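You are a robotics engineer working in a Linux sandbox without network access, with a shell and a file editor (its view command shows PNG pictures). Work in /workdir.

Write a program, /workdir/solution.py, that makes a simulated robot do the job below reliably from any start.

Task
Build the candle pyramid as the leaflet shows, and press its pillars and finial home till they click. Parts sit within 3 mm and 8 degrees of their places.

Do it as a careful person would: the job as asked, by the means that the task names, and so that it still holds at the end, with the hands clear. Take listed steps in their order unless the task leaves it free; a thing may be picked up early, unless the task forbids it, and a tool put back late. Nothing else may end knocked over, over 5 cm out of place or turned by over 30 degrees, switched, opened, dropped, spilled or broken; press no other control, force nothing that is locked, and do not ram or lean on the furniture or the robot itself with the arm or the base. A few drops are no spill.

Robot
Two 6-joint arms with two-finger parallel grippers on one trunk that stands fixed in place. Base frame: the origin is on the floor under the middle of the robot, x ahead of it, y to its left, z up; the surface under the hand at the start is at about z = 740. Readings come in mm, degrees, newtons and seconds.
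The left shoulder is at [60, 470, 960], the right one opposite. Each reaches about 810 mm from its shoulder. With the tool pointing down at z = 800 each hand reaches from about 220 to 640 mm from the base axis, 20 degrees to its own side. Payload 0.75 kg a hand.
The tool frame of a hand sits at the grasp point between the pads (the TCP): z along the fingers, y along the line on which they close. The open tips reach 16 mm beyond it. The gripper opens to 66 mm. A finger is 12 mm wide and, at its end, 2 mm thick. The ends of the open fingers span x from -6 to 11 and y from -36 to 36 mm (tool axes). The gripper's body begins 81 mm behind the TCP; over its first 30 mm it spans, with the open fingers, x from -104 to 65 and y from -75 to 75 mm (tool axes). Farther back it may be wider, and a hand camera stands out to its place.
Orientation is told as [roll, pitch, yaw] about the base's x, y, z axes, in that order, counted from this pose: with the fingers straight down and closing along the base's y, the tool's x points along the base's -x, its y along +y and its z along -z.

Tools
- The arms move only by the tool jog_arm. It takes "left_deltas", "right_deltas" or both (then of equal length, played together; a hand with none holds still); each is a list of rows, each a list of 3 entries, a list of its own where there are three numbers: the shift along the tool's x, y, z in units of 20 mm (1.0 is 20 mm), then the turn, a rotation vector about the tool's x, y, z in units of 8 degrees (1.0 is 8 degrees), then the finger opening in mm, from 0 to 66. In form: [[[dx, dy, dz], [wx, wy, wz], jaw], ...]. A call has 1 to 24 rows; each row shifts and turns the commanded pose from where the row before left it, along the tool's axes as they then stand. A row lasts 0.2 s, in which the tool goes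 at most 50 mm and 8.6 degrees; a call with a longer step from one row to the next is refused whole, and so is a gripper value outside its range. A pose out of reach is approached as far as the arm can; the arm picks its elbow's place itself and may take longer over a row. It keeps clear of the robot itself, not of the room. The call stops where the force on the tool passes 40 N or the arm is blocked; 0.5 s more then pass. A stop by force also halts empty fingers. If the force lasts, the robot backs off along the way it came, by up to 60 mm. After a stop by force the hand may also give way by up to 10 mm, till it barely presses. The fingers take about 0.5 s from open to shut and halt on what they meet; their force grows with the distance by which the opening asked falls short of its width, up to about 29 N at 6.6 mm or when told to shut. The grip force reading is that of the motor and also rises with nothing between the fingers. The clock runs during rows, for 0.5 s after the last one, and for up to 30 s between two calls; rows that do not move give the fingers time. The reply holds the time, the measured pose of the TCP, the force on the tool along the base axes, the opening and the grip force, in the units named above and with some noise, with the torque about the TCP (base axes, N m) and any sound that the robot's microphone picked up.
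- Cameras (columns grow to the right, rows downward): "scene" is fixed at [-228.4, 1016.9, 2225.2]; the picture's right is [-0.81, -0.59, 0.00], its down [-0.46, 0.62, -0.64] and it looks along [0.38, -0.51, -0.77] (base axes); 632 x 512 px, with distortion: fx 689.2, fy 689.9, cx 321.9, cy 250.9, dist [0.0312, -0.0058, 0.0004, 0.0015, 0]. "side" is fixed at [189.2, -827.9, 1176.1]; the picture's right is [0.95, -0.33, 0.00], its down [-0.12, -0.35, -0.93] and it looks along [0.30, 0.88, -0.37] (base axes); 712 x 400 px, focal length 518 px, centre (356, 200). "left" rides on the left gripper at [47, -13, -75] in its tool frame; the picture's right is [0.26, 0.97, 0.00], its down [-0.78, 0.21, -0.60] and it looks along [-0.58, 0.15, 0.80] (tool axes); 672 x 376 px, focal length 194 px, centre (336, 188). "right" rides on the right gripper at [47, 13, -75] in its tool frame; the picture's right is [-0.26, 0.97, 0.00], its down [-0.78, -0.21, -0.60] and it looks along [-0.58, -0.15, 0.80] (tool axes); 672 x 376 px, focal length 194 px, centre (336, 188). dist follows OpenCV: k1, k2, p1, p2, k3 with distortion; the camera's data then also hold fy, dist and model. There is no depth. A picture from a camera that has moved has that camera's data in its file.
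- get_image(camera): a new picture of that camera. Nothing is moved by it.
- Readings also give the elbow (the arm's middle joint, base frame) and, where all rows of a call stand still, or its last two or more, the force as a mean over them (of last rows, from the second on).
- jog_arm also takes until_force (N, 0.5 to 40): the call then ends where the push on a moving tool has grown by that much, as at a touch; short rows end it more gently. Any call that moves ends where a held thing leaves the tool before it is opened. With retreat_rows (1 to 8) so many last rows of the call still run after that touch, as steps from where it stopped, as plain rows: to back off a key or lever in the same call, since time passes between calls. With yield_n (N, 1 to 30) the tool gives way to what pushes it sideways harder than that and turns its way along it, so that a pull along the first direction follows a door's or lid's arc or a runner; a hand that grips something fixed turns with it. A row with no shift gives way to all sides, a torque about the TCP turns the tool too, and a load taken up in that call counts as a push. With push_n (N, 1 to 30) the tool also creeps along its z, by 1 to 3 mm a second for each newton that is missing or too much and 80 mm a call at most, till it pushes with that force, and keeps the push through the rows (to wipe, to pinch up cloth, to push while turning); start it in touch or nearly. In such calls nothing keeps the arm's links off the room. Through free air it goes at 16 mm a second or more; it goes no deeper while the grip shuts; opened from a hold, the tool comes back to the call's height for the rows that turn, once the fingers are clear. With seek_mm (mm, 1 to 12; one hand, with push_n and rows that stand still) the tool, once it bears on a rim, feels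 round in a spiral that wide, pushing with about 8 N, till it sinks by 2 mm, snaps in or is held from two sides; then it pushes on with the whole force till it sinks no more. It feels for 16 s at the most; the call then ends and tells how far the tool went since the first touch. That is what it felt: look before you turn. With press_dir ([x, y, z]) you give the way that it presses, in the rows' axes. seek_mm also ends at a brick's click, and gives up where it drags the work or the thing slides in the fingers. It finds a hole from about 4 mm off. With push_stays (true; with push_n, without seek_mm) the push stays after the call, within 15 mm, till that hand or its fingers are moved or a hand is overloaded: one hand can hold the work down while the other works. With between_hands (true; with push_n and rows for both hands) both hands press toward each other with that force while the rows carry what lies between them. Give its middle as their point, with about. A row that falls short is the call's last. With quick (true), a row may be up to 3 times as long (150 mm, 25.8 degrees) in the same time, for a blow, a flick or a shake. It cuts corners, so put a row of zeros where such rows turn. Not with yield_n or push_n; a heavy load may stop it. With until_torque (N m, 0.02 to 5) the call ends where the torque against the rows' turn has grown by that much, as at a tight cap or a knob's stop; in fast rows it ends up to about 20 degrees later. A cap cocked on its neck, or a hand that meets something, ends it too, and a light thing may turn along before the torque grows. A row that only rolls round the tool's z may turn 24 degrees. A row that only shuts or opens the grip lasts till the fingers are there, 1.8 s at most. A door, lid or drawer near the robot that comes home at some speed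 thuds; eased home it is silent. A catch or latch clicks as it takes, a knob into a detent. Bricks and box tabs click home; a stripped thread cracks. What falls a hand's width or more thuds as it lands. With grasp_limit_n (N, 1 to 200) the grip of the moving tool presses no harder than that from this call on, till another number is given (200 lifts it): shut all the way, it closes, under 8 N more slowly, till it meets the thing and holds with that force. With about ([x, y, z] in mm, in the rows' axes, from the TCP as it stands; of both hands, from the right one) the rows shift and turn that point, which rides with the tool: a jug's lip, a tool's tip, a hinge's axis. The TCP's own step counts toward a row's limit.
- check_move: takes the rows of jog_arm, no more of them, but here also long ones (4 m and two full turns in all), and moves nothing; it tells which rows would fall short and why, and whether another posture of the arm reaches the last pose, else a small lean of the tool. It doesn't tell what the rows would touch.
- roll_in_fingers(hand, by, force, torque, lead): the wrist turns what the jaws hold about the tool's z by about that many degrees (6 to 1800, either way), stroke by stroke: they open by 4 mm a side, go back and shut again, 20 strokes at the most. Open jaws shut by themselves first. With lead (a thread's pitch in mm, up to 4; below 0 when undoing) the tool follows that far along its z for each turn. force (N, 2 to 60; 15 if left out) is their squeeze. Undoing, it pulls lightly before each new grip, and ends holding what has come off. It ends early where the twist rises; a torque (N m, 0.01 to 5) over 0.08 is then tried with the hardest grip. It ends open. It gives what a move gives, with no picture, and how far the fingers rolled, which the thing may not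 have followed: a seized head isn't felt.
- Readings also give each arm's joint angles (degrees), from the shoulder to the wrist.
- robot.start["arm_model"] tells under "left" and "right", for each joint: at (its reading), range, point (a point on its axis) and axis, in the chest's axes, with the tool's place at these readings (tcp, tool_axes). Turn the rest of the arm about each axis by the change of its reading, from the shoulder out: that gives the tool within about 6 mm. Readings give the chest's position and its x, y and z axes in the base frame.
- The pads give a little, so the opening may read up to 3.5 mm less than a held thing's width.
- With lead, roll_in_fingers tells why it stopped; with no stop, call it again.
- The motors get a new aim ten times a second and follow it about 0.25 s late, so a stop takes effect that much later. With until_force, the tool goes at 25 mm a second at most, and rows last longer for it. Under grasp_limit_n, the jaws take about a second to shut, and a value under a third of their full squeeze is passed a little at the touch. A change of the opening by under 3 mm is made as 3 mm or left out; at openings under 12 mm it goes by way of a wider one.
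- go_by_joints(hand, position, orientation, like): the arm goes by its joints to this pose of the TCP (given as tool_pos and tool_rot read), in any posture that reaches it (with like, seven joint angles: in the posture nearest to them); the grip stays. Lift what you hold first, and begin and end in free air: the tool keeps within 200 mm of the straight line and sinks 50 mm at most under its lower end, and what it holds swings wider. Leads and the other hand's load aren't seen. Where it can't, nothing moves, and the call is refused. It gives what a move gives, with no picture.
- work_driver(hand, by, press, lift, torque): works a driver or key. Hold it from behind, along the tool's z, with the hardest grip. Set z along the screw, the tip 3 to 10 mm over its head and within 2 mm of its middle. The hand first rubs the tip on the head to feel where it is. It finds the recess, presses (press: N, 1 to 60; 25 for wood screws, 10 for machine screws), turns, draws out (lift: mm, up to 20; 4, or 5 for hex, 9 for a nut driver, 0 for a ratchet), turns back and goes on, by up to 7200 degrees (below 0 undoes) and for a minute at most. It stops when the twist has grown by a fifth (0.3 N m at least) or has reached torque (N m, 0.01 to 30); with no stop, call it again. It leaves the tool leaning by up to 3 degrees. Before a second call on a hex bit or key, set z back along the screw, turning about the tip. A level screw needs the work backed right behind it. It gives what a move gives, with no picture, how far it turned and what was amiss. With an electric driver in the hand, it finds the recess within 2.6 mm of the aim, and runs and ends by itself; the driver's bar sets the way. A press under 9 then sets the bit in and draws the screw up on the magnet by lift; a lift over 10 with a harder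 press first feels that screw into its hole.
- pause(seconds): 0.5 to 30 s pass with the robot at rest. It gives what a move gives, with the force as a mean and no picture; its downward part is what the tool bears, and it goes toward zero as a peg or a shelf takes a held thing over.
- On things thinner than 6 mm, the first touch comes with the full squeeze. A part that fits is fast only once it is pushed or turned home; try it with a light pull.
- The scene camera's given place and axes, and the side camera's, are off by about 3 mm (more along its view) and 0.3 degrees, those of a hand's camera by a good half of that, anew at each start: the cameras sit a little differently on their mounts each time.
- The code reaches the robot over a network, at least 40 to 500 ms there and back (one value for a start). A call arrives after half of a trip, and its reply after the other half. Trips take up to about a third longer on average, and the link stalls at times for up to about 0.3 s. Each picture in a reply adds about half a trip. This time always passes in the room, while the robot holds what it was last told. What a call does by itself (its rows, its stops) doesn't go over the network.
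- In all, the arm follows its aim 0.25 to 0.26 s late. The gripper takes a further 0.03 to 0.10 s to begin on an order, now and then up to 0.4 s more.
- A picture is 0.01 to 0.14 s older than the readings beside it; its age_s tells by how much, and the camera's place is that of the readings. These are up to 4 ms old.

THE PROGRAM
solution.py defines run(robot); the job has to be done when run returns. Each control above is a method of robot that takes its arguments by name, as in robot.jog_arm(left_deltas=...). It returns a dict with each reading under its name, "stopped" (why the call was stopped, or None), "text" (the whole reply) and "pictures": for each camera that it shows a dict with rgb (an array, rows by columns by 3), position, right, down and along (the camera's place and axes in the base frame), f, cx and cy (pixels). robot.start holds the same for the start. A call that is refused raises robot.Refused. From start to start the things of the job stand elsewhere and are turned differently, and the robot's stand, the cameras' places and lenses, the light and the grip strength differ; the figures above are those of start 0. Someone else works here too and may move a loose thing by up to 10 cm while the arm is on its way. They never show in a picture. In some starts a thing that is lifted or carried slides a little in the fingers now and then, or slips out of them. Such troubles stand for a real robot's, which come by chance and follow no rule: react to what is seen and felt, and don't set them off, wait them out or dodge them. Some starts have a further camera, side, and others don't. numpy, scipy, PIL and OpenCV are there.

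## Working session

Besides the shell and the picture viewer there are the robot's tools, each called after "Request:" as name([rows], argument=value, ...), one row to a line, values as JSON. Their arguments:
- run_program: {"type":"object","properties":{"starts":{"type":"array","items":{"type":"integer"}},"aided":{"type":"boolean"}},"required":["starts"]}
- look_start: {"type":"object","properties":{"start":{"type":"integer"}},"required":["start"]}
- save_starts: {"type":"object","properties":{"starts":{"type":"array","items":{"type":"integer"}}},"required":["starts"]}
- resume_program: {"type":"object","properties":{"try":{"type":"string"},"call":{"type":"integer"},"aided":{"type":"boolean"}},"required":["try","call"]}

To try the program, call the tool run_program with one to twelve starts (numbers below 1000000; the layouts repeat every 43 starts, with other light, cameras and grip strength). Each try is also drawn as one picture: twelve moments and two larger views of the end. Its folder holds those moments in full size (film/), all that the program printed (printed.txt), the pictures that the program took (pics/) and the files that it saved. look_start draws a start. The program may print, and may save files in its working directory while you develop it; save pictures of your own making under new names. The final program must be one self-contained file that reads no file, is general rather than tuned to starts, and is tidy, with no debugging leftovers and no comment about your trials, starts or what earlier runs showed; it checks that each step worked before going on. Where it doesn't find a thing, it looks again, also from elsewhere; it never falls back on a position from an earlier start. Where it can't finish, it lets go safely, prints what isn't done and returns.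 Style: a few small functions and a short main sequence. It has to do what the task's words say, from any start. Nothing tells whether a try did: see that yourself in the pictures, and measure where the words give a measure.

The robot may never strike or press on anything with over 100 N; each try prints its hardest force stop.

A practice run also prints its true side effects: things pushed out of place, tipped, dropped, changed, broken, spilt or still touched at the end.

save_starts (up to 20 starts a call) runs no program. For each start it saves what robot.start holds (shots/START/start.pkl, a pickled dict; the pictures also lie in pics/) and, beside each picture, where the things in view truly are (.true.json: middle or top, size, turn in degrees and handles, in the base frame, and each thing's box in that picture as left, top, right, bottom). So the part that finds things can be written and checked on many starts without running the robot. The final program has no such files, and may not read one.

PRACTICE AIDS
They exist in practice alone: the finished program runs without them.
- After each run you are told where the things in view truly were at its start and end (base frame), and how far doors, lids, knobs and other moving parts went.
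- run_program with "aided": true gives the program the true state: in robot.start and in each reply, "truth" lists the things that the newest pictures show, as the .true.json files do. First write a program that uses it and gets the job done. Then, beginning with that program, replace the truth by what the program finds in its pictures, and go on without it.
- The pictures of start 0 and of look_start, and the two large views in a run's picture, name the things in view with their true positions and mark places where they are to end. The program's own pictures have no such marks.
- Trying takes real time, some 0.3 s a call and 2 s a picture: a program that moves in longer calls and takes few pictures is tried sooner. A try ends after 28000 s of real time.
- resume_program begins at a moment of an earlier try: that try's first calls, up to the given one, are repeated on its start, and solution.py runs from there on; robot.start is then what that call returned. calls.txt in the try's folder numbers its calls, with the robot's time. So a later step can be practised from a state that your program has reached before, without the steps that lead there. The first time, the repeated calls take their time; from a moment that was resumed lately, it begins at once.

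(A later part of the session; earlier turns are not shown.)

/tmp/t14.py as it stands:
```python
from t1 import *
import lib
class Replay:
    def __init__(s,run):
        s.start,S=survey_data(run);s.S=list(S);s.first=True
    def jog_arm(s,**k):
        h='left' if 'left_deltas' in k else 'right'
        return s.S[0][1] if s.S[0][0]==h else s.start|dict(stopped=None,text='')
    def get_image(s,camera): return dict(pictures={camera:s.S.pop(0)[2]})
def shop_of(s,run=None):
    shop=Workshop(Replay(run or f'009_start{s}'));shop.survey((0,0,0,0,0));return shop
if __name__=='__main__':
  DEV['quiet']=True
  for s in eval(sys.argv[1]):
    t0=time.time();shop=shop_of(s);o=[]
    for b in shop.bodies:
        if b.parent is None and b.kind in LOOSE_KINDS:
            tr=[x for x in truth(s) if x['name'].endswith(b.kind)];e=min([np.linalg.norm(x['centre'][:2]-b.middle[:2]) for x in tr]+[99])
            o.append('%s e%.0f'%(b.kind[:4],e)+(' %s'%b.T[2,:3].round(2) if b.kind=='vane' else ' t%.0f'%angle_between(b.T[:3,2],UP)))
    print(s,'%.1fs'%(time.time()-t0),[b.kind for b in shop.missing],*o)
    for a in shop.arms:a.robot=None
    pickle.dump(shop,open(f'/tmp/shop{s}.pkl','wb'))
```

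Request:
run_program(starts=[430,431,432,433,434,435,436,437,438,439,440,441])

```text
start 430: the program ran to its end; ended at 958 s after 673 calls; force stops 0; side effects: none; picture: runs/020_start430/film.png
truly, at the start (base frame, mm): pyramid base middle [573.0, 42.0, 755.0], turned -97.0 degrees; turntable middle [372.0, -150.0, 769.0], turned -159.0 degrees; wooden fir middle [365.0, -357.0, 776.0], turned 69.0 degrees; toadstool middle [455.0, -331.0, 770.0], turned 171.0 degrees; snowman middle [429.0, -274.0, 774.0], turned 49.0 degrees; pyramid candle middle [524.0, -136.0, 782.0], turned -86.0 degrees; pyramid candle middle [529.0, -198.0, 782.0], turned -86.0 degrees; pyramid candle middle [534.0, -260.0, 782.0], turned -86.0 degrees; pyramid candle middle [538.0, -322.0, 782.0], turned -86.0 degrees; brass spindle middle [621.0, -319.0, 817.0], turned -86.0 degrees; yoke middle [571.0, 318.0, 761.0], turned -2.0 degrees; rotor hub middle [385.0, 286.0, 762.0], turned -110.0 degrees; vane middle [396.0, 431.0, 766.0], turned -92.0 degrees; vane middle [444.0, 429.0, 766.0], turned -92.0 degrees; vane middle [492.0, 427.0, 766.0], turned -92.0 degrees; vane middle [540.0, 425.0, 766.0], turned -92.0 degrees
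truly, at the end (base frame, mm): pyramid base middle [408.0, 48.0, 755.0], turned -61.0 degrees; turntable middle [408.0, 48.0, 777.0], turned -111.0 degrees; wooden fir middle [430.0, 26.0, 806.0], turned 21.0 degrees; toadstool middle [417.0, 77.0, 800.0], turned -108.0 degrees; snowman middle [379.0, 40.0, 804.0], turned 127.0 degrees; pyramid candle middle [332.0, 63.0, 790.0], turned -56.0 degrees; pyramid candle middle [485.0, 33.0, 790.0], turned -34.0 degrees; pyramid candle middle [380.0, -25.0, 790.0], turned -28.0 degrees; pyramid candle middle [437.0, 121.0, 790.0], turned 5.0 degrees; brass spindle middle [409.0, 48.0, 846.0], turned -56.0 degrees; yoke middle [409.0, 48.0, 875.0], turned -61.0 degrees; rotor hub middle [410.0, 48.0, 914.0], turned -85.0 degrees; vane middle [460.0, 82.0, 922.0], turned 35.0 degrees; vane middle [415.0, -12.0, 923.0], turned -85.0 degrees; vane middle [464.0, 22.0, 923.0], turned -25.0 degrees; vane middle [360.0, 14.0, 924.0], turned -145.0 degrees
The pyramid is built.
ok 957.5

start 431: the program ran to its end; ended at 1203 s after 685 calls; force stops 1, the hardest at 47 N; side effects: none; picture: runs/020_start431/film.png
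truly, at the start (base frame, mm): pyramid base middle [573.0, -31.0, 755.0], turned -4.0 degrees; turntable middle [424.0, -242.0, 769.0], turned 117.0 degrees; wooden fir middle [353.0, -369.0, 768.0], turned -66.0 degrees; toadstool middle [520.0, -458.0, 770.0], turned 27.0 degrees; snowman middle [530.0, -395.0, 774.0], turned -170.0 degrees; pyramid candle middle [561.0, -255.0, 782.0], turned -89.0 degrees; pyramid candle middle [562.0, -317.0, 782.0], turned -89.0 degrees; pyramid candle middle [563.0, -379.0, 782.0], turned -89.0 degrees; pyramid candle middle [564.0, -441.0, 782.0], turned -89.0 degrees; brass spindle middle [646.0, -444.0, 817.0], turned -89.0 degrees; yoke middle [570.0, 215.0, 761.0], turned 0.0 degrees; rotor hub middle [409.0, 130.0, 762.0], turned 97.0 degrees; vane middle [338.0, 382.0, 749.0], turned -152.0 degrees; vane middle [438.0, 320.0, 766.0], turned -90.0 degrees; vane middle [486.0, 320.0, 766.0], turned -90.0 degrees; vane middle [534.0, 320.0, 766.0], turned -90.0 degrees
truly, at the end (base frame, mm): pyramid base middle [407.0, -59.0, 755.0], turned -94.0 degrees; turntable middle [407.0, -60.0, 777.0], turned 87.0 degrees; wooden fir middle [433.0, -44.0, 806.0], turned 125.0 degrees; toadstool middle [380.0, -45.0, 801.0], turned 1.0 degrees; snowman middle [408.0, -91.0, 804.0], turned 136.0 degrees; pyramid candle middle [464.0, -113.0, 790.0], turned -164.0 degrees; pyramid candle middle [470.0, -14.0, 790.0], turned -94.0 degrees; pyramid candle middle [344.0, -105.0, 790.0], turned -130.0 degrees; pyramid candle middle [350.0, -6.0, 790.0], turned -119.0 degrees; brass spindle middle [407.0, -60.0, 846.0], turned -104.0 degrees; yoke middle [407.0, -60.0, 875.0], turned -94.0 degrees; rotor hub middle [408.0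, -60.0, 914.0], turned -147.0 degrees; vane middle [462.0, -87.0, 923.0], turned -27.0 degrees; vane middle [441.0, 321.0, 766.0], turned -90.0 degrees; vane middle [489.0, 320.0, 766.0], turned -90.0 degrees; vane middle [508.0, 474.0, 750.0], turned -98.0 degrees
Not done: finial 1, and what comes after.
ok 1203.1

start 432: the program ran to its end; ended at 868 s after 628 calls; force stops 0; side effects: none; picture: runs/020_start432/film.png
truly, at the start (base frame, mm): pyramid base middle [543.0, 75.0, 755.0], turned -23.0 degrees; turntable middle [380.0, -142.0, 769.0], turned -23.0 degrees; wooden fir middle [356.0, -335.0, 768.0], turned 35.0 degrees; toadstool middle [483.0, -321.0, 770.0], turned 107.0 degrees; snowman middle [592.0, -232.0, 774.0], turned -176.0 degrees; pyramid candle middle [545.0, -140.0, 782.0], turned -90.0 degrees; pyramid candle middle [545.0, -202.0, 782.0], turned -90.0 degrees; pyramid candle middle [545.0, -264.0, 782.0], turned -90.0 degrees; pyramid candle middle [545.0, -326.0, 782.0], turned -90.0 degrees; brass spindle middle [627.0, -330.0, 817.0], turned -90.0 degrees; yoke middle [575.0, 328.0, 761.0], turned 2.0 degrees; rotor hub middle [357.0, 321.0, 760.0], turned -29.0 degrees; vane middle [392.0, 428.0, 766.0], turned -88.0 degrees; vane middle [440.0, 429.0, 766.0], turned -88.0 degrees; vane middle [488.0, 431.0, 766.0], turned -88.0 degrees; vane middle [536.0, 432.0, 766.0], turned -88.0 degrees
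truly, at the end (base frame, mm): pyramid base middle [414.0, 62.0, 755.0], turned -37.0 degrees; turntable middle [414.0, 62.0, 777.0], turned -67.0 degrees; wooden fir middle [398.0, 36.0, 807.0], turned -9.0 degrees; toadstool middle [445.0, 61.0, 800.0], turned 88.0 degrees; snowman middle [400.0, 89.0, 804.0], turned -83.0 degrees; pyramid candle middle [338.0, 44.0, 790.0], turned -67.0 degrees; pyramid candle middle [417.0, -16.0, 790.0], turned -89.0 degrees; pyramid candle middle [490.0, 79.0, 790.0], turned -104.0 degrees; pyramid candle middle [411.0, 140.0, 790.0], turned -101.0 degrees; brass spindle middle [415.0, 62.0, 846.0], turned -46.0 degrees; yoke middle [414.0, 62.0, 875.0], turned -37.0 degrees; rotor hub middle [415.0, 63.0, 914.0], turned 51.0 degrees; vane middle [475.0, 54.0, 923.0], turned -9.0 degrees; vane middle [453.0, 110.0, 923.0], turned 51.0 degrees; vane middle [356.0, 73.0, 924.0], turned 171.0 degrees; vane middle [377.0, 16.0, 924.0], turned -129.0 degrees
The pyramid is built.
ok 868.0

start 433: the program ran to its end; ended at 1085 s after 737 calls; force stops 0; side effects: none; picture: runs/020_start433/film.png
truly, at the start (base frame, mm): pyramid base middle [490.0, 29.0, 755.0], turned 85.0 degrees; turntable middle [332.0, -176.0, 769.0], turned -116.0 degrees; wooden fir middle [419.0, -202.0, 776.0], turned 175.0 degrees; toadstool middle [430.0, -322.0, 770.0], turned 31.0 degrees; snowman middle [373.0, -301.0, 774.0], turned -26.0 degrees; pyramid candle middle [494.0, -139.0, 782.0], turned -92.0 degrees; pyramid candle middle [492.0, -201.0, 782.0], turned -92.0 degrees; pyramid candle middle [490.0, -262.0, 782.0], turned -92.0 degrees; pyramid candle middle [488.0, -324.0, 782.0], turned -92.0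 degrees; brass spindle middle [570.0, -331.0, 817.0], turned -92.0 degrees; yoke middle [523.0, 319.0, 761.0], turned -2.0 degrees; rotor hub middle [366.0, 329.0, 762.0], turned -145.0 degrees; vane middle [356.0, 452.0, 754.0], turned -17.0 degrees; vane middle [602.0, 246.0, 751.0], turned 63.0 degrees; vane middle [443.0, 427.0, 766.0], turned -92.0 degrees; vane middle [491.0, 425.0, 766.0], turned -92.0 degrees
truly, at the end (base frame, mm): pyramid base middle [362.0, 34.0, 755.0], turned 113.0 degrees; turntable middle [362.0, 35.0, 777.0], turned -60.0 degrees; wooden fir middle [393.0, 37.0, 807.0], turned 142.0 degrees; toadstool middle [344.0, 60.0, 800.0], turned 137.0 degrees; snowman middle [349.0, 7.0, 804.0], turned 65.0 degrees; pyramid candle middle [437.0, 12.0, 790.0], turned -46.0 degrees; pyramid candle middle [287.0, 57.0, 790.0], turned -33.0 degrees; pyramid candle middle [326.0, -35.0, 790.0], turned -87.0 degrees; pyramid candle middle [398.0, 104.0, 790.0], turned 2.0 degrees; brass spindle middle [362.0, 34.0, 846.0], turned -78.0 degrees; yoke middle [362.0, 34.0, 875.0], turned -67.0 degrees; rotor hub middle [361.0, 33.0, 914.0], turned 121.0 degrees; vane middle [333.0, -20.0, 923.0], turned -119.0 degrees; vane middle [551.0, 366.0, 758.0], turned 12.0 degrees; vane middle [301.0, 32.0, 923.0], turned -179.0 degrees; vane middle [422.0, 35.0, 923.0], turned 1.0 degrees
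The pyramid is built.
ok 1085.0

start 434: the program ran to its end; ended at 1037 s after 687 calls; force stops 0; side effects: none; picture: runs/020_start434/film.png
truly, at the start (base frame, mm): pyramid base middle [486.0, 120.0, 755.0], turned -105.0 degrees; turntable middle [325.0, -98.0, 769.0], turned 134.0 degrees; wooden fir middle [305.0, -213.0, 768.0], turned 100.0 degrees; toadstool middle [366.0, -250.0, 770.0], turned -161.0 degrees; snowman middle [518.0, -325.0, 766.0], turned 130.0 degrees; pyramid candle middle [495.0, -90.0, 782.0], turned -90.0 degrees; pyramid candle middle [495.0, -152.0, 782.0], turned -90.0 degrees; pyramid candle middle [495.0, -214.0, 782.0], turned -90.0 degrees; pyramid candle middle [495.0, -276.0, 782.0], turned -90.0 degrees; brass spindle middle [577.0, -280.0, 817.0], turned -90.0 degrees; yoke middle [522.0, 375.0, 761.0], turned 0.0 degrees; rotor hub middle [334.0, 328.0, 762.0], turned 75.0 degrees; vane middle [305.0, 487.0, 752.0], turned -98.0 degrees; vane middle [391.0, 481.0, 766.0], turned -90.0 degrees; vane middle [439.0, 481.0, 766.0], turned -90.0 degrees; vane middle [487.0, 480.0, 766.0], turned -90.0 degrees
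truly, at the end (base frame, mm): pyramid base middle [360.0, 88.0, 755.0], turned -56.0 degrees; turntable middle [360.0, 88.0, 777.0], turned -171.0 degrees; wooden fir middle [351.0, 58.0, 806.0], turned -166.0 degrees; toadstool middle [390.0, 95.0, 800.0], turned -67.0 degrees; snowman middle [338.0, 110.0, 804.0], turned 135.0 degrees; pyramid candle middle [282.0, 96.0, 790.0], turned -43.0 degrees; pyramid candle middle [338.0, 13.0, 790.0], turned -75.0 degrees; pyramid candle middle [438.0, 80.0, 790.0], turned -15.0 degrees; pyramid candle middle [381.0, 163.0, 790.0], turned 13.0 degrees; brass spindle middle [360.0, 87.0, 846.0], turned -28.0 degrees; yoke middle [360.0, 88.0, 875.0], turned -56.0 degrees; rotor hub middle [361.0, 87.0, 914.0], turned -27.0 degrees; vane middle [307.0, 114.0, 923.0], turned 153.0 degrees; vane middle [364.0, 27.0, 923.0], turned -87.0 degrees; vane middle [357.0, 147.0, 923.0], turned 93.0 degrees; vane middle [311.0, 54.0, 923.0], turned -147.0 degrees
The pyramid is built.
ok 1036.8

start 435: the program ran to its end; ended at 953 s after 710 calls; force stops 0; side effects: none; picture: runs/020_start435/film.png
truly, at the start (base frame, mm): pyramid base middle [551.0, 45.0, 755.0], turned -87.0 degrees; turntable middle [372.0, -228.0, 769.0], turned -143.0 degrees; wooden fir middle [604.0, -292.0, 776.0], turned -88.0 degrees; toadstool middle [439.0, -328.0, 770.0], turned -135.0 degrees; snowman middle [488.0, -348.0, 774.0], turned -118.0 degrees; pyramid candle middle [527.0, -150.0, 782.0], turned -82.0 degrees; pyramid candle middle [536.0, -211.0, 782.0], turned -82.0 degrees; pyramid candle middle [544.0, -273.0, 782.0], turned -82.0 degrees; pyramid candle middle [553.0, -334.0, 782.0], turned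 -82.0 degrees; brass spindle middle [635.0, -327.0, 817.0], turned -82.0 degrees; yoke middle [568.0, 331.0, 761.0], turned -2.0 degrees; rotor hub middle [360.0, 244.0, 761.0], turned 132.0 degrees; vane middle [365.0, 383.0, 754.0], turned -71.0 degrees; vane middle [440.0, 441.0, 766.0], turned -92.0 degrees; vane middle [488.0, 439.0, 766.0], turned -92.0 degrees; vane middle [536.0, 437.0, 766.0], turned -92.0 degrees
truly, at the end (base frame, mm): pyramid base middle [411.0, 30.0, 755.0], turned -72.0 degrees; turntable middle [411.0, 30.0, 777.0], turned 167.0 degrees; wooden fir middle [392.0, 6.0, 807.0], turned -31.0 degrees; toadstool middle [441.0, 26.0, 800.0], turned -50.0 degrees; snowman middle [399.0, 58.0, 804.0], turned -30.0 degrees; pyramid candle middle [483.0, 1.0, 790.0], turned -45.0 degrees; pyramid candle middle [338.0, 58.0, 790.0], turned -25.0 degrees; pyramid candle middle [369.0, -36.0, 790.0], turned -52.0 degrees; pyramid candle middle [453.0, 96.0, 790.0], turned 0.0 degrees; brass spindle middle [411.0, 30.0, 846.0], turned -27.0 degrees; yoke middle [411.0, 30.0, 875.0], turned -72.0 degrees; rotor hub middle [412.0, 30.0, 914.0], turned -146.0 degrees; vane middle [408.0, 90.0, 923.0], turned 94.0 degrees; vane middle [362.0, -4.0, 923.0], turned -146.0 degrees; vane middle [466.0, 3.0, 922.0], turned -26.0 degrees; vane middle [416.0, -30.0, 923.0], turned -86.0 degrees
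The pyramid is built.
ok 952.5

start 436: the program ran to its end; ended at 1167 s after 738 calls; force stops 0; side effects: pyramid vane on the floor; picture: runs/020_start436/film.png
truly, at the start (base frame, mm): pyramid base middle [551.0, -55.0, 755.0], turned -91.0 degrees; turntable middle [363.0, -253.0, 769.0], turned -106.0 degrees; wooden fir middle [354.0, -361.0, 768.0], turned -62.0 degrees; toadstool middle [452.0, -365.0, 770.0], turned 133.0 degrees; snowman middle [487.0, -408.0, 774.0], turned -177.0 degrees; pyramid candle middle [545.0, -240.0, 782.0], turned -90.0 degrees; pyramid candle middle [545.0, -302.0, 782.0], turned -90.0 degrees; pyramid candle middle [545.0, -364.0, 782.0], turned -90.0 degrees; pyramid candle middle [545.0, -426.0, 782.0], turned -90.0 degrees; brass spindle middle [627.0, -430.0, 817.0], turned -90.0 degrees; yoke middle [581.0, 222.0, 761.0], turned 6.0 degrees; rotor hub middle [402.0, 170.0, 762.0], turned 85.0 degrees; vane middle [348.0, 384.0, 747.0], turned -127.0 degrees; vane middle [439.0, 313.0, 766.0], turned -84.0 degrees; vane middle [486.0, 318.0, 766.0], turned -84.0 degrees; vane middle [534.0, 323.0, 766.0], turned -84.0 degrees
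truly, at the end (base frame, mm): pyramid base middle [408.0, -16.0, 755.0], turned -63.0 degrees; turntable middle [408.0, -17.0, 777.0], turned -135.0 degrees; wooden fir middle [428.0, 7.0, 807.0], turned -109.0 degrees; toadstool middle [378.0, -11.0, 800.0], turned 100.0 degrees; snowman middle [419.0, -46.0, 804.0], turned -161.0 degrees; pyramid candle middle [485.0, -34.0, 790.0], turned -106.0 degrees; pyramid candle middle [439.0, 55.0, 790.0], turned -88.0 degrees; pyramid candle middle [332.0, 1.0, 790.0], turned -61.0 degrees; pyramid candle middle [378.0, -88.0, 790.0], turned -51.0 degrees; brass spindle middle [408.0, -17.0, 846.0], turned -38.0 degrees; yoke middle [408.0, -17.0, 875.0], turned -63.0 degrees; rotor hub middle [408.0, -18.0, 914.0], turned 126.0 degrees; vane middle [276.0, 576.0, 13.0], turned 116.0 degrees; vane middle [383.0, -73.0, 923.0], turned -114.0 degrees; vane middle [488.0, 321.0, 766.0], turned -84.0 degrees; vane middle [535.0, 326.0, 766.0], turned -84.0 degrees
The pyramid is built.
ok 1167.1

start 437: the program ran to its end; ended at 936 s after 665 calls; force stops 0; side effects: none; picture: runs/020_start437/film.png
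truly, at the start (base frame, mm): pyramid base middle [482.0, 101.0, 755.0], turned 28.0 degrees; turntable middle [317.0, -141.0, 769.0], turned 95.0 degrees; wooden fir middle [315.0, -254.0, 776.0], turned 91.0 degrees; toadstool middle [410.0, -282.0, 770.0], turned -123.0 degrees; snowman middle [525.0, -181.0, 774.0], turned -118.0 degrees; pyramid candle middle [494.0, -91.0, 782.0], turned -92.0 degrees; pyramid candle middle [491.0, -153.0, 782.0], turned -92.0 degrees; pyramid candle middle [489.0, -215.0, 782.0], turned -92.0 degrees; pyramid candle middle [486.0, -277.0, 782.0], turned -92.0 degrees; brass spindle middle [568.0, -284.0, 817.0], turned -92.0 degrees; yoke middle [520.0, 365.0, 761.0], turned 0.0 degrees; rotor hub middle [329.0, 304.0, 762.0], turned -60.0 degrees; vane middle [320.0, 476.0, 752.0], turned -69.0 degrees; vane middle [388.0, 470.0, 766.0], turned -90.0 degrees; vane middle [436.0, 470.0, 766.0], turned -90.0 degrees; vane middle [484.0, 470.0, 766.0], turned -90.0 degrees
truly, at the end (base frame, mm): pyramid base middle [357.0, 57.0, 755.0], turned -26.0 degrees; turntable middle [357.0, 57.0, 777.0], turned 52.0 degrees; wooden fir middle [388.0, 56.0, 806.0], turned -162.0 degrees; toadstool middle [343.0, 85.0, 800.0], turned -166.0 degrees; snowman middle [341.0, 31.0, 804.0], turned 12.0 degrees; pyramid candle middle [339.0, 134.0, 790.0], turned -93.0 degrees; pyramid candle middle [429.0, 89.0, 790.0], turned -110.0 degrees; pyramid candle middle [376.0, -18.0, 790.0], turned -28.0 degrees; pyramid candle middle [286.0, 26.0, 790.0], turned -85.0 degrees; brass spindle middle [357.0, 57.0, 846.0], turned -32.0 degrees; yoke middle [357.0, 57.0, 875.0], turned -26.0 degrees; rotor hub middle [358.0, 57.0, 914.0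], turned -34.0 degrees; vane middle [304.0, 31.0, 923.0], turned -154.0 degrees; vane middle [308.0, 91.0, 924.0], turned 146.0 degrees; vane middle [408.0, 24.0, 922.0], turned -34.0 degrees; vane middle [362.0, 117.0, 923.0], turned 86.0 degrees
The pyramid is built.
ok 936.4

start 438: the program ran to its end; ended at 765 s after 580 calls; force stops 0; side effects: none; picture: runs/020_start438/film.png
truly, at the start (base frame, mm): pyramid base middle [489.0, -25.0, 755.0], turned -166.0 degrees; turntable middle [344.0, -238.0, 769.0], turned 2.0 degrees; wooden fir middle [532.0, -302.0, 776.0], turned -4.0 degrees; toadstool middle [439.0, -473.0, 762.0], turned -62.0 degrees; snowman middle [370.0, -369.0, 774.0], turned -71.0 degrees; pyramid candle middle [495.0, -240.0, 782.0], turned -90.0 degrees; pyramid candle middle [495.0, -302.0, 782.0], turned -90.0 degrees; pyramid candle middle [495.0, -364.0, 782.0], turned -90.0 degrees; pyramid candle middle [495.0, -426.0, 782.0], turned -90.0 degrees; brass spindle middle [577.0, -430.0, 817.0], turned -90.0 degrees; yoke middle [520.0, 229.0, 761.0], turned 7.0 degrees; rotor hub middle [329.0, 170.0, 762.0], turned -63.0 degrees; vane middle [328.0, 312.0, 766.0], turned -83.0 degrees; vane middle [376.0, 318.0, 766.0], turned -83.0 degrees; vane middle [424.0, 323.0, 766.0], turned -83.0 degrees; vane middle [471.0, 329.0, 766.0], turned -83.0 degrees
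truly, at the end (base frame, mm): pyramid base middle [354.0, -7.0, 755.0], turned 150.0 degrees; turntable middle [354.0, -7.0, 777.0], turned -42.0 degrees; wooden fir middle [329.0, 12.0, 806.0], turned 47.0 degrees; toadstool middle [350.0, -37.0, 800.0], turned 71.0 degrees; snowman middle [383.0, 5.0, 804.0], turned 52.0 degrees; pyramid candle middle [341.0, 71.0, 790.0], turned -21.0 degrees; pyramid candle middle [427.0, 19.0, 790.0], turned -14.0 degrees; pyramid candle middle [280.0, -33.0, 790.0], turned -10.0 degrees; pyramid candle middle [367.0, -84.0, 790.0], turned -8.0 degrees; brass spindle middle [354.0, -7.0, 846.0], turned -40.0 degrees; yoke middle [354.0, -7.0, 875.0], turned -30.0 degrees; rotor hub middle [354.0, -7.0, 914.0], turned -138.0 degrees; vane middle [399.0, 33.0, 923.0], turned 42.0 degrees; vane middle [296.0, 11.0, 923.0], turned 162.0 degrees; vane middle [342.0, 52.0, 923.0], turned 102.0 degrees; vane middle [411.0, -26.0, 923.0], turned -18.0 degrees
The pyramid is built.
ok 764.6

start 439: the program ran to its end; ended at 1227 s after 721 calls; force stops 0; side effects: none; picture: runs/020_start439/film.png
truly, at the start (base frame, mm): pyramid base middle [553.0, 52.0, 755.0], turned 51.0 degrees; turntable middle [440.0, -175.0, 769.0], turned -92.0 degrees; wooden fir middle [391.0, -352.0, 776.0], turned -147.0 degrees; toadstool middle [511.0, -357.0, 770.0], turned -1.0 degrees; snowman middle [431.0, -276.0, 774.0], turned 78.0 degrees; pyramid candle middle [561.0, -144.0, 782.0], turned -92.0 degrees; pyramid candle middle [559.0, -206.0, 782.0], turned -92.0 degrees; pyramid candle middle [557.0, -268.0, 782.0], turned -92.0 degrees; pyramid candle middle [555.0, -330.0, 782.0], turned -92.0 degrees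; brass spindle middle [637.0, -336.0, 817.0], turned -92.0 degrees; yoke middle [571.0, 315.0, 761.0], turned 8.0 degrees; rotor hub middle [383.0, 292.0, 762.0], turned -152.0 degrees; vane middle [378.0, 394.0, 766.0], turned -82.0 degrees; vane middle [425.0, 401.0, 766.0], turned -82.0 degrees; vane middle [473.0, 407.0, 766.0], turned -82.0 degrees; vane middle [520.0, 414.0, 766.0], turned -82.0 degrees
truly, at the end (base frame, mm): pyramid base middle [409.0, 23.0, 755.0], turned -33.0 degrees; turntable middle [408.0, 23.0, 777.0], turned -22.0 degrees; wooden fir middle [379.0, 32.0, 806.0], turned -53.0 degrees; toadstool middle [415.0, -7.0, 801.0], turned 88.0 degrees; snowman middle [431.0, 44.0, 804.0], turned 156.0 degrees; pyramid candle middle [399.0, 100.0, 790.0], turned -52.0 degrees; pyramid candle middle [334.0, 0.0, 790.0], turned -68.0 degrees; pyramid candle middle [418.0, -55.0, 790.0], turned -50.0 degrees; pyramid candle middle [483.0, 46.0, 790.0], turned -23.0 degrees; brass spindle middle [408.0, 23.0, 846.0], turned -39.0 degrees; yoke middle [408.0, 23.0, 875.0], turned -33.0 degrees; rotor hub middle [408.0, 24.0, 914.0], turned -52.0 degrees; vane middle [385.0, -32.0, 923.0], turned -112.0 degrees; vane middle [467.0, 32.0, 923.0], turned 8.0 degrees; vane middle [348.0, 15.0, 923.0], turned -172.0 degrees; vane middle [445.0, -23.0, 923.0], turned -52.0 degrees
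The pyramid is built.
ok 1226.4

start 440: the program ran to its end; ended at 1375 s after 843 calls; force stops 0; side effects: none; picture: runs/020_start440/film.png
truly, at the start (base frame, mm): pyramid base middle [555.0, 65.0, 755.0], turned -84.0 degrees; turntable middle [428.0, -119.0, 769.0], turned 170.0 degrees; wooden fir middle [371.0, -338.0, 776.0], turned 89.0 degrees; toadstool middle [460.0, -299.0, 770.0], turned -16.0 degrees; snowman middle [424.0, -253.0, 774.0], turned 131.0 degrees; pyramid candle middle [545.0, -137.0, 782.0], turned -94.0 degrees; pyramid candle middle [541.0, -199.0, 782.0], turned -94.0 degrees; pyramid candle middle [536.0, -260.0, 782.0], turned -94.0 degrees; pyramid candle middle [532.0, -322.0, 782.0], turned -94.0 degrees; brass spindle middle [614.0, -332.0, 817.0], turned -94.0 degrees; yoke middle [568.0, 322.0, 761.0], turned 0.0 degrees; rotor hub middle [387.0, 268.0, 762.0], turned -80.0 degrees; vane middle [372.0, 432.0, 758.0], turned 40.0 degrees; vane middle [436.0, 427.0, 766.0], turned -90.0 degrees; vane middle [484.0, 427.0, 766.0], turned -90.0 degrees; vane middle [532.0, 427.0, 766.0], turned -90.0 degrees
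truly, at the end (base frame, mm): pyramid base middle [413.0, 77.0, 755.0], turned -35.0 degrees; turntable middle [413.0, 77.0, 777.0], turned -129.0 degrees; wooden fir middle [427.0, 49.0, 807.0], turned 177.0 degrees; toadstool middle [430.0, 102.0, 800.0], turned 74.0 degrees; snowman middle [382.0, 79.0, 804.0], turned -154.0 degrees; pyramid candle middle [419.0, -1.0, 790.0], turned -83.0 degrees; pyramid candle middle [337.0, 56.0, 790.0], turned -45.0 degrees; pyramid candle middle [488.0, 98.0, 790.0], turned 4.0 degrees; pyramid candle middle [406.0, 155.0, 790.0], turned 14.0 degrees; brass spindle middle [413.0, 77.0, 846.0], turned -26.0 degrees; yoke middle [413.0, 77.0, 875.0], turned -35.0 degrees; rotor hub middle [413.0, 77.0, 914.0], turned -91.0 degrees; vane middle [414.0, 137.0, 923.0], turned 89.0 degrees; vane middle [361.0, 48.0, 923.0], turned -151.0 degrees; vane middle [466.0, 107.0, 923.0], turned 29.0 degrees; vane middle [465.0, 47.0, 923.0], turned -31.0 degrees
Not done: finial 1, and what comes after.
ok 1374.5

start 441: the program ran to its end; ended at 871 s after 659 calls; force stops 0; side effects: none; picture: runs/020_start441/film.png
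truly, at the start (base frame, mm): pyramid base middle [534.0, 48.0, 755.0], turned -103.0 degrees; turntable middle [369.0, -147.0, 769.0], turned -98.0 degrees; wooden fir middle [368.0, -275.0, 776.0], turned 20.0 degrees; toadstool middle [513.0, -481.0, 750.0], turned 56.0 degrees; snowman middle [449.0, -249.0, 774.0], turned 13.0 degrees; pyramid candle middle [546.0, -148.0, 782.0], turned -94.0 degrees; pyramid candle middle [542.0, -210.0, 782.0], turned -94.0 degrees; pyramid candle middle [537.0, -272.0, 782.0], turned -94.0 degrees; pyramid candle middle [533.0, -334.0, 782.0], turned -94.0 degrees; brass spindle middle [615.0, -344.0, 817.0], turned -94.0 degrees; yoke middle [591.0, 322.0, 761.0], turned -2.0 degrees; rotor hub middle [650.0, 224.0, 761.0], turned 83.0 degrees; vane middle [343.0, 244.0, 750.0], turned -103.0 degrees; vane middle [365.0, 481.0, 750.0], turned 83.0 degrees; vane middle [510.0, 429.0, 766.0], turned -92.0 degrees; vane middle [558.0, 428.0, 766.0], turned -92.0 degrees
truly, at the end (base frame, mm): pyramid base middle [410.0, 53.0, 755.0], turned -71.0 degrees; turntable middle [410.0, 53.0, 777.0], turned -148.0 degrees; wooden fir middle [414.0, 23.0, 807.0], turned -23.0 degrees; toadstool middle [434.0, 72.0, 800.0], turned 65.0 degrees; snowman middle [381.0, 66.0, 804.0], turned -11.0 degrees; pyramid candle middle [483.0, 25.0, 790.0], turned -51.0 degrees; pyramid candle middle [337.0, 81.0, 790.0], turned -92.0 degrees; pyramid candle middle [369.0, -13.0, 790.0], turned -81.0 degrees; pyramid candle middle [451.0, 120.0, 790.0], turned -107.0 degrees; brass spindle middle [410.0, 54.0, 846.0], turned -38.0 degrees; yoke middle [410.0, 54.0, 875.0], turned -71.0 degrees; rotor hub middle [411.0, 53.0, 914.0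], turned 104.0 degrees; vane middle [396.0, 112.0, 923.0], turned 104.0 degrees; vane middle [454.0, 96.0, 923.0], turned 44.0 degrees; vane middle [469.0, 37.0, 922.0], turned -16.0 degrees; vane middle [353.0, 70.0, 924.0], turned 164.0 degrees
The pyramid is built.
ok 871.4
```

```bash
cd /workdir; cat /tmp/lf; for s in 430 431 432 433 434 435 436 437 438 439 440 441; do echo "== $s"; grep -h "TROUBLE\|GIVING\|thud" runs/020_start$s/out.txt | cut -c1-130; done
```

```text
#!/bin/bash
# lf run start from to include-pattern
W=${W:-170} /tmp/lg $1 $2 $3 $4 | grep "$5"
== 430
[524 698 3877] TROUBLE vane 6 the hands can't meet
[535 725 3992] TROUBLE vane 6 it lies the other way round
[537 734 4032] TROUBLE vane 6 it lies the other way round
[645 909 4791] TROUBLE the click of finial 1 it didn't click
== 431
[290 421 2234] TROUBLE yoke 1 its place has moved
[314 454 2380] TROUBLE spindle 1 its place has moved
[348 499 2672] TROUBLE hub 1 its place has moved
[446 640 3506] TROUBLE vane 4 it isn't where it was
[473 700 3940] TROUBLE vane 4 the hub isn't where it was
[490 749 4305] TROUBLE vane 4 out of reach
[494 757 4368] TROUBLE vane 4 it isn't where it was
[555 876 4923] TROUBLE vane 4 it isn't where it was
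[561 886 4959] GIVING UP vane 4
[585 961 5292] TROUBLE finial 1 stopped in row 3 (left hand): the force on the tool passed its limit at 47 N (the readings are fro
[620 1040 5635] TROUBLE finial 1 the hub isn't where it was
[627 1057 5714] TROUBLE finial 1 the hub isn't where it was
[634 1074 5782] TROUBLE finial 1 the hub isn't where it was
[657 1130 6016] TROUBLE finial 1 the hub isn't where it was
[664 1148 6112] TROUBLE finial 1 the hub isn't where it was
[671 1164 6207] TROUBLE finial 1 the hub isn't where it was
== 432
[612 838 4427] TROUBLE the click of finial 1 stopped in row 1 (left hand): the held thing left the tool; the commanded pose is now
== 433
[638 889 4939] TROUBLE vane 6 its place has moved
[641 897 4985] TROUBLE vane 6 its place has moved
[644 905 5047] TROUBLE vane 6 its place has moved
[652 921 5136] TROUBLE vane 6 it didn't stay where it was put
[672 978 5474] TROUBLE vane 6 out of reach
[674 983 5491] GIVING UP vane 6
[721 1056 5832] TROUBLE the click of finial 1 stopped in row 2 (left hand): the held thing left the tool; the commanded pose is no
== 434
[663 988 5158] TROUBLE the click of finial 1 it isn't where it was
[667 996 5191] TROUBLE the click of finial 1 it isn't where it was
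[671 1004 5222] TROUBLE the click of finial 1 it isn't where it was
== 435
== 436
[35 61 271] TROUBLE the base it didn't stay where it was put
[347 524 2672] TROUBLE the click of pillar 2 it didn't click
[512 765 4028] TROUBLE vane 3 the grip missed
[523 783 4106] >> None heard: thud
[559 833 4389] TROUBLE vane 4 it isn't where it was
[661 1023 5017] GIVING UP vane 4
[715 1127 5509] TROUBLE the click of finial 1 stopped in row 1 (right hand): the held thing left the tool; the commanded pose is n
[723 1138 5564] TROUBLE the click of finial 1 stopped in row 1 (right hand): the held thing left the tool; the commanded pose is n
== 437
[36 56 258] TROUBLE the base it didn't stay where it was put
[535 721 3818] TROUBLE vane 6 the hands can't meet
== 438
[35 52 234] TROUBLE the base it didn't stay where it was put
[552 722 3995] TROUBLE the click of finial 1 it isn't where it was
[563 738 4099] TROUBLE the click of finial 1 stopped in row 3 (right hand): the held thing left the tool; the commanded pose is no
== 439
[36 73 318] TROUBLE the base it didn't stay where it was put
[685 1158 5845] TROUBLE the click of finial 1 stopped in row 2 (left hand): the held thing left the tool; the commanded pose is no
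[699 1178 5988] TROUBLE the click of finial 1 it didn't click
[705 1191 6056] TROUBLE the click of finial 1 stopped in row 2 (left hand): the held thing left the tool; the commanded pose is no
== 440
[27 49 210] TROUBLE the base out of reach
[537 750 3915] TROUBLE vane 6 the hands can't meet
== 441
```

```bash
cd /workdir; W=190 /tmp/lg 020 440 640 850 "zzzz" | grep -v "^.\{0,12\} *at \|  held\|look " | tail -90
```

```text
735 handier finial 27 of 27 1.34 10.6
737 near finial (98, 0.57) [6.37 -6.23 -33.84 0.14 0.14 -0.07]
737 twin finial 0.68 0.44 -0.88
739 near finial (110, 0.53) [1.17 -2.37 -16.58 0.05 0.54 -0.]
740 close [0.39 0.15 -0.33 -0.12 0.03 0.12]
741 width 9.6 10.6
743 held (79, 0.60) [-0.98 -0. -0.25 -0.09 2.14 -0.24] 9.6 None
743 carry 22 [-25. 55. 60. -7. 52. 21.]
745 held (80, 0.56) [0. 0.05 -0.04 0.08 0. -0.14] 9.6 None
750 left (100, 0.55) True
750 STEP finial 1
750 stand up inf None
750 handier finial 3 of 27 inf None
750 handier finial 27 of 27 1.39 10.6
752 near finial (96, 0.52) [5.89 -5.62 -34.51 -0.87 0.28 -0.22]
752 twin finial 0.66 0.4 -0.41
754 near finial (111, 0.51) [0.99 -1.5 -16.32 0.52 0.22 0.01]
755 close [1.14 -0.53 0.06 0.17 0.2 0.09]
756 width 9.6 10.6
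758 held (81, 0.61) [-0.23 0.08 -0.29 0.23 1.12 0.08] 9.6 None
758 carry 22 [-25. 56. 60. -5. 53. 19.]
760 held (81, 0.58) [0.04 0.02 -0.07 0.04 -0.02 -0.09] 9.6 None
765 left (98, 0.56) True
765 STEP finial 1
765 stand up inf None
765 handier finial 3 of 27 inf None
765 handier finial 27 of 27 1.42 10.6
767 near finial (99, 0.57) [5.69 -5.38 -33.97 -0.08 -0.03 -0.02]
767 twin finial 0.7 0.39 -0.56
769 near finial (110, 0.48) [2.23 -1.85 -16.24 -0.06 -0.33 0.03]
770 close [1.03 -0.42 0.35 -0.01 -0.02 0.03]
771 width 9.6 10.6
773 held (81, 0.57) [-1.69 -0.06 -0.29 -0.45 2.63 0.31] 9.6 None
773 carry 22 [-24. 55. 61. -8. 51. 21.]
775 held (80, 0.57) [-0.08 0.03 -0.04 0.11 -0.46 -0.08] 9.6 None
780 left (99, 0.58) True
780 STEP finial 1
780 stand up inf None
780 handier finial 3 of 27 inf None
780 handier finial 27 of 27 1.42 10.6
782 near finial (99, 0.57) [6.2 -6.35 -33.62 -0.11 -0.3 0.04]
782 twin finial 0.68 0.41 -0.69
784 near finial (109, 0.51) [2.44 -2.39 -15.82 0.29 -0.03 -0.15]
785 close [0.54 -0.32 0.71 0.23 0.08 0.12]
786 width 9.6 10.6
788 held (79, 0.60) [-1.23 0.04 -0.41 0.05 2.35 0.11] 9.6 None
788 carry 22 [-25. 55. 61. -6. 51. 20.]
790 held (79, 0.61) [-0.04 0.03 -0.03 0.05 -0.11 -0.14] 9.6 None
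795 left (100, 0.57) True
795 STEP finial 1
795 stand up inf None
795 handier finial 3 of 27 inf None
795 handier finial 27 of 27 1.36 10.6
797 near finial (97, 0.57) [5.76 -5.95 -33.56 -0.47 -0.1 -0.27]
797 twin finial 0.67 0.47 -0.39
799 near finial (110, 0.50) [1.68 -2.95 -15.14 -0.08 -0.23 0.04]
800 close [0.95 0.87 -0.66 0.02 0.08 -0.04]
801 width 9.6 10.6
803 held (79, 0.59) [-0.63 -0.04 -0.14 -0.25 1.37 0.05] 9.6 None
803 carry 22 [-25. 56. 59. -7. 53. 21.]
805 held (79, 0.62) [0. 0.04 -0.09 0.09 -0.08 -0.18] 9.6 None
810 left (101, 0.57) True
810 STEP finial 1
810 stand up inf None
810 handier finial 3 of 27 inf None
810 handier finial 27 of 27 1.38 10.6
812 near finial (99, 0.54) [5.29 -6.4 -34.24 -0.79 -0.12 -0.17]
812 twin finial 0.66 0.43 -0.76
814 near finial (110, 0.49) [0.06 -2.74 -17.75 -0.02 1. -0.23]
815 close [-1.18 2.08 -0.04 -0.28 -0.14 -0.02]
816 close [0.65 0.43 -0.66 -0.2 -0.25 -0.11]
817 width 9.6 10.6
819 held (80, 0.58) [-1.14 -0.07 -0.22 -0.26 2.15 0.39] 9.6 None
819 carry 22 [-25. 55. 61. -7. 52. 20.]
821 held (79, 0.58) [-0.05 0.01 -0.04 0.05 -0.24 -0.05] 9.6 None
826 left (94, 0.60) True
826 STEP finial 1
826 stand up inf None
826 handier finial 3 of 27 inf None
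826 handier finial 27 of 27 1.33 10.6
828 near finial (95, 0.54) [6.41 -5.49 -34.1 -0.41 -0.47 -0.02]
828 twin finial 0.69 0.38 -0.86
830 near finial (102, 0.51) [2.58 -3.43 -15.91 -0.15 0.1 -0.07]
831 close [0.04 0.14 0.11 0.13 -0.03 -0.15]
832 width 9.6 10.6
834 held (78, 0.60) [-0.5 0.11 -0.16 0.27 1.52 0.31] 9.6 None
834 carry 22 [-25. 55. 60. -5. 52. 19.]
836 held (77, 0.61) [0.01 0.06 0. 0.22 0.07 -0.23] 9.6 None
841 left (96, 0.55) True
841 STEP finial 1
```

View /workdir/runs/020_start440/film.png

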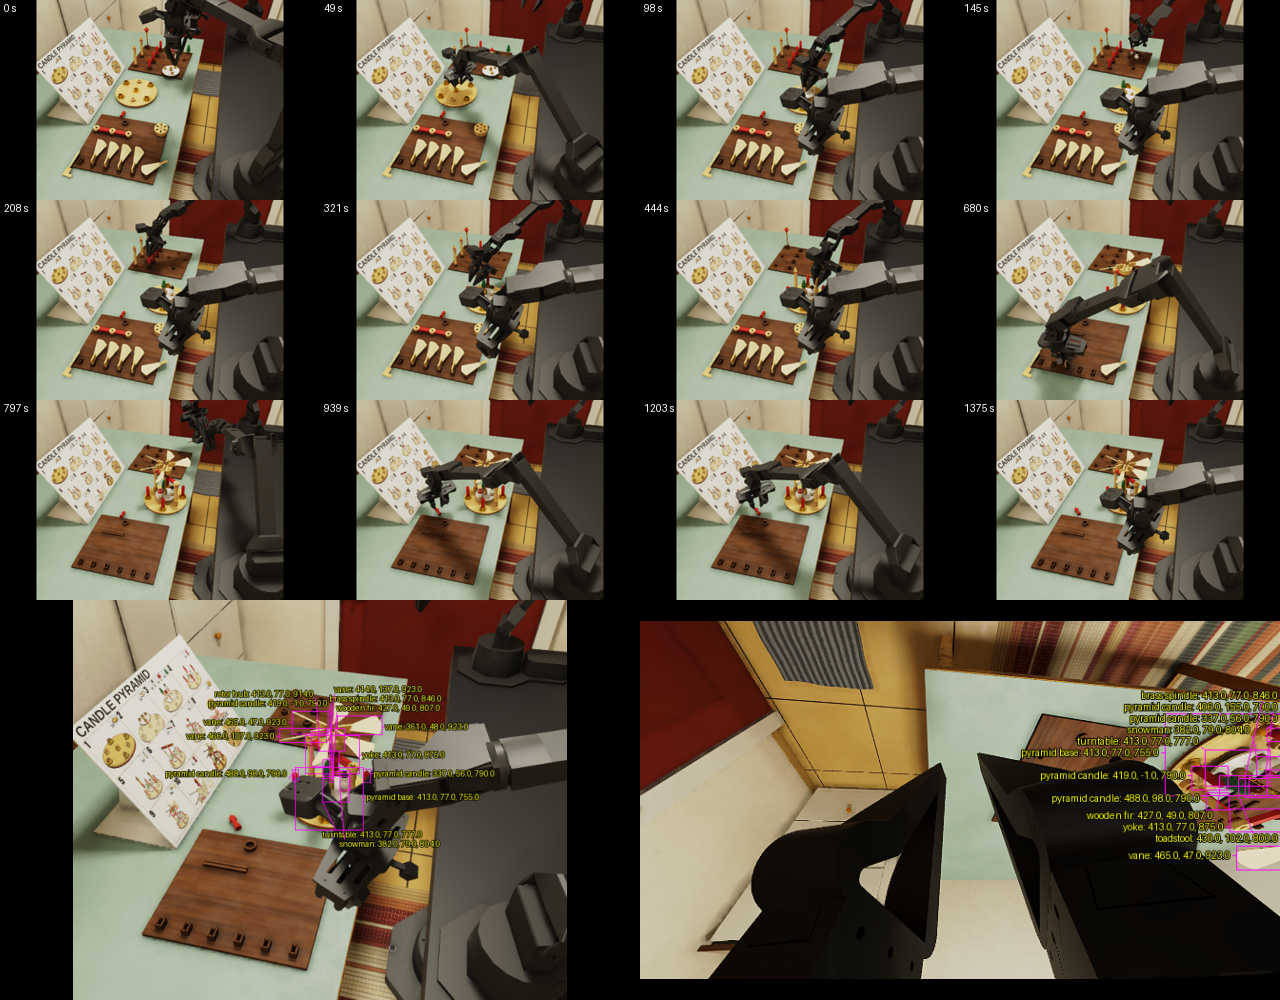

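```bash
cd /workdir; export OMP_NUM_THREADS=1 OPENBLAS_NUM_THREADS=1; cat /tmp/ck.py; cat /tmp/mock.py; ls runs/020_start440/ck* | tr '\n' ' '; W=190 /tmp/lf 020 440 0 700 "STEP fin\|finial\|found" | head -40
```

```text
from mock import *
def ckshop(run,s,n):
    shop=pickle.load(open(f'/workdir/runs/{run}_start{s}/ck{n}.pkl','rb'));M=Mock(shop)
    for a in shop.arms:a.robot=M
    def look(arm): M.t+=.7;return V()
    shop.look=look
    return shop,M
from t14 import *
class Mock:
    """kinematic robot: follows its command exactly"""
    def __init__(s,shop):
        s.shop=shop;s.cmd={a.side:joint_frames(a.aim)[-1] for a in shop.arms};s.t=0;s.calls=0;s.pushing=False;s.head=0
    def jog_arm(s,**k):
        a=[a for a in s.shop.arms if a.side+'_deltas' in k][0];h=a.side
        q=a.q
        for d,w,o in k[h+'_deltas']:
            assert np.linalg.norm(d)<=2.5 and np.linalg.norm(w)*8<=8.6,(d,w)
            s.cmd[h]=s.cmd[h]@nudged(np.eye(4),np.r_[np.array(d)*20,np.array(w)*8]);s.t+=.2
            u=joint_solution(s.cmd[h]);mid,half=friction_band(u-friction_band(u)[0]);q=np.clip(q,u-mid-half,u-mid+half)
        s.t+=.8;s.calls+=1
        if s.pushing: q=a.q
        T=shift(*SHOULDERS[h])@joint_frames(q)[-1]
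        return {h+'_tool_pos':T[:3,3],h+'_tool_rot':Rotation.from_matrix(T[:3,:3]*[-1,1,-1]).as_euler('xyz',degrees=True),h+'_width':o if o else a.grip.width-1,h+'_contact_force':[0,0,0],'stopped':None,'text':'heard: snap' if s.pushing else ''}
    Refused=KeyboardInterrupt
class SC(dict):
    def get(s,k,d=None): return (100,.6)
class V: scores=SC();arm=None
def mockshop(s):
    shop=pickle.load(open(f'/tmp/shop{s}.pkl','rb'));M=Mock(shop)
    for a in shop.arms:
        a.robot=M;a.astray=False;a.work=None;a.slipped=False;a.setbacks=0;a.failures=[];a.palm=Body('palm',np.eye(4),a.tool);a.assume(a.joints_for(own_side(a,*SURVEY[-1])));a.trim*=0;a.aim=a.q+a.lead(a.q,0);M.cmd[a.side]=joint_frames(a.aim)[-1]
    def look(arm): M.t+=.7;return V()
    shop.look=look
    for b in shop.things+[f for a in shop.arms for f in a.fingers]: b.shape=SHAPES[b.kind]
    for b in shop.all('vane'): b.local=b.local@shift(1,0,-.9)
    return shop,M
_push=Arm.push_down
def pd(a,*x): a.robot.pushing=True;_push(a,*x);a.robot.pushing=False
Arm.push_down=pd
_lg=lib.let_go
def lg2(shop,arm,part):
    r=_lg(shop,arm,part)
    if part.parent is None and part.kind!='base': part.local=shift(0,0,3)@part.local
    return r
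lib.G['let_go']=lg2
V.scores=SC();Workshop.turn_round=lambda *a:False
Workshop.follow_spin=lambda *a:None
Workshop.look_again=lambda *a:None
def scatter(shop,seed,n):
    """new random poses for the finial, hub and n loose vanes"""
    rng=np.random.default_rng(seed);board=shop.one('left board');V_=shop.all('vane')
    for v,st in zip(V_,VANE_STANDS): shop.settle(v,board,board.T@st,(1,.5,.3,2,2,2))
    loose=[V_[i] for i in rng.choice(6,n,replace=False)]+[shop.one('finial')]
    for b in loose: shop.lose(b)
    for b in loose:
        ob=Obstacles([x for x in shop.bodies if x.kind!='left board'])
        while 1:
            P=[T for T in resting_poses(b.kind) if T[2,2]<.9];xy=apply(board.T,[rng.uniform(-215,90),rng.uniform(-130,150),0])[:2]
            T=shift(*xy,floor_heights(shop.bodies,xy[None])[0])@P[rng.integers(len(P))]
            if ob.distance(b.shape,T)>3 and shop.on_table(xy[None],25)[0] and Obstacles([board]).distance(b.shape,shift(0,0,1)@T)>0: break
        shop.settle(b,None,T,(1,1,1,2,2,2))
if __name__=='__main__':
    keep=sys.argv[2].split(',')
    def lg(*a):
        if a[0].strip() in keep: print('%.1f'%(time.time()-t0),*a)
    lib.G['log']=lg
    for s in eval(sys.argv[1]):
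        shop,M=mockshop(s%100)
        if s>=100: scatter(shop,s,s//100%5)
        t0=time.time();r=build(shop);print('==',s,r,'cpu %.0f sim %.0f calls %d'%(time.time()-t0,M.t,M.calls),shop.one('base').T[:2,3],flush=True)
runs/020_start440/ck102.pkl runs/020_start440/ck123.pkl runs/020_start440/ck150.pkl runs/020_start440/ck171.pkl runs/020_start440/ck218.pkl runs/020_start440/ck25.pkl runs/020_start440/ck257.pkl runs/020_start440/ck280.pkl runs/020_start440/ck29.pkl runs/020_start440/ck293.pkl runs/020_start440/ck318.pkl runs/020_start440/ck330.pkl runs/020_start440/ck349.pkl runs/020_start440/ck384.pkl runs/020_start440/ck39.pkl runs/020_start440/ck407.pkl runs/020_start440/ck429.pkl runs/020_start440/ck452.pkl runs/020_start440/ck477.pkl runs/020_start440/ck501.pkl runs/020_start440/ck527.pkl runs/020_start440/ck538.pkl runs/020_start440/ck546.pkl runs/020_start440/ck599.pkl runs/020_start440/ck614.pkl runs/020_start440/ck62.pkl runs/020_start440/ck630.pkl runs/020_start440/ck645.pkl runs/020_start440/ck660.pkl runs/020_start440/ck675.pkl runs/020_start440/ck690.pkl runs/020_start440/ck705.pkl runs/020_start440/ck720.pkl runs/020_start440/ck735.pkl runs/020_start440/ck750.pkl runs/020_start440/ck765.pkl runs/020_start440/ck780.pkl runs/020_start440/ck795.pkl runs/020_start440/ck810.pkl runs/020_start440/ck826.pkl runs/020_start440/ck83.pkl runs/020_start440/ck841.pkl 25 found base [561. 70. 756.] [-0. -0.01 1.]
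25 found turntable [433. -121. 769.] [-0. -0. 1.]
25 found hub [392. 267. 763.] [-0. 0. 1.]
25 found vane [378. 431. 758.] [0.03 -0.61 0.79]
25 found vane [655. 479. 751.] [0.18 -0.98 0.02]
25 found fir [376. -339. 776.] [0. 0.01 1.]
25 found toadstool [465. -300. 772.] [0.01 0.01 1.]
25 found snowman [428. -255. 774.] [0.02 0. 1.]
25 twin finial 0.66 0.57 -0.6
25 found finial [572. 216. 750.] [0.99 0.03 -0.16]
599 STEP finial 1
599 handier finial 3 of 27 inf None
599 handier finial 27 of 27 1.38 14.6
601 near finial (91, 0.53) [0.58 3.49 -33.68 -0.23 0.28 0.06]
601 twin finial 0.7 0.46 -0.59
603 near finial (98, 0.52) [-0.16 1.03 -15.4 -0.19 -0.08 0.08]
614 STEP finial 1
614 handier finial 3 of 27 inf None
614 handier finial 27 of 27 1.39 10.6
616 near finial (97, 0.56) [7.04 -5.77 -33.15 -0.24 0.16 0.22]
616 twin finial 0.69 0.39 -0.96
618 near finial (111, 0.50) [2.39 -2.43 -16.4 0.27 -0.12 -0.26]
630 STEP finial 1
630 handier finial 3 of 27 inf None
630 handier finial 27 of 27 1.42 10.6
632 near finial (96, 0.58) [6.39 -5.78 -35.06 -0.66 0.38 -0.26]
632 twin finial 0.68 0.4 -0.85
634 near finial (109, 0.50) [1.78 -3.33 -16.61 0.22 -0.27 -0.1]
645 STEP finial 1
645 handier finial 3 of 27 inf None
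645 handier finial 27 of 27 1.49 10.6
647 near finial (100, 0.57) [5.59 -7.6 -34.38 -0.54 0.04 -0.03]
647 twin finial 0.71 0.4 -0.63
649 near finial (109, 0.51) [2.85 -2.74 -15.83 -0.04 0.18 0.04]
660 STEP finial 1
660 handier finial 3 of 27 inf None
660 handier finial 27 of 27 1.43 10.6
662 near finial (99, 0.61) [5.6 -7.03 -33.84 -0.44 0.35 -0.02]
662 twin finial 0.69 0.43 -0.7
664 near finial (110, 0.51) [2.39 -2.68 -15.47 -0.01 0.16 -0.15]
```

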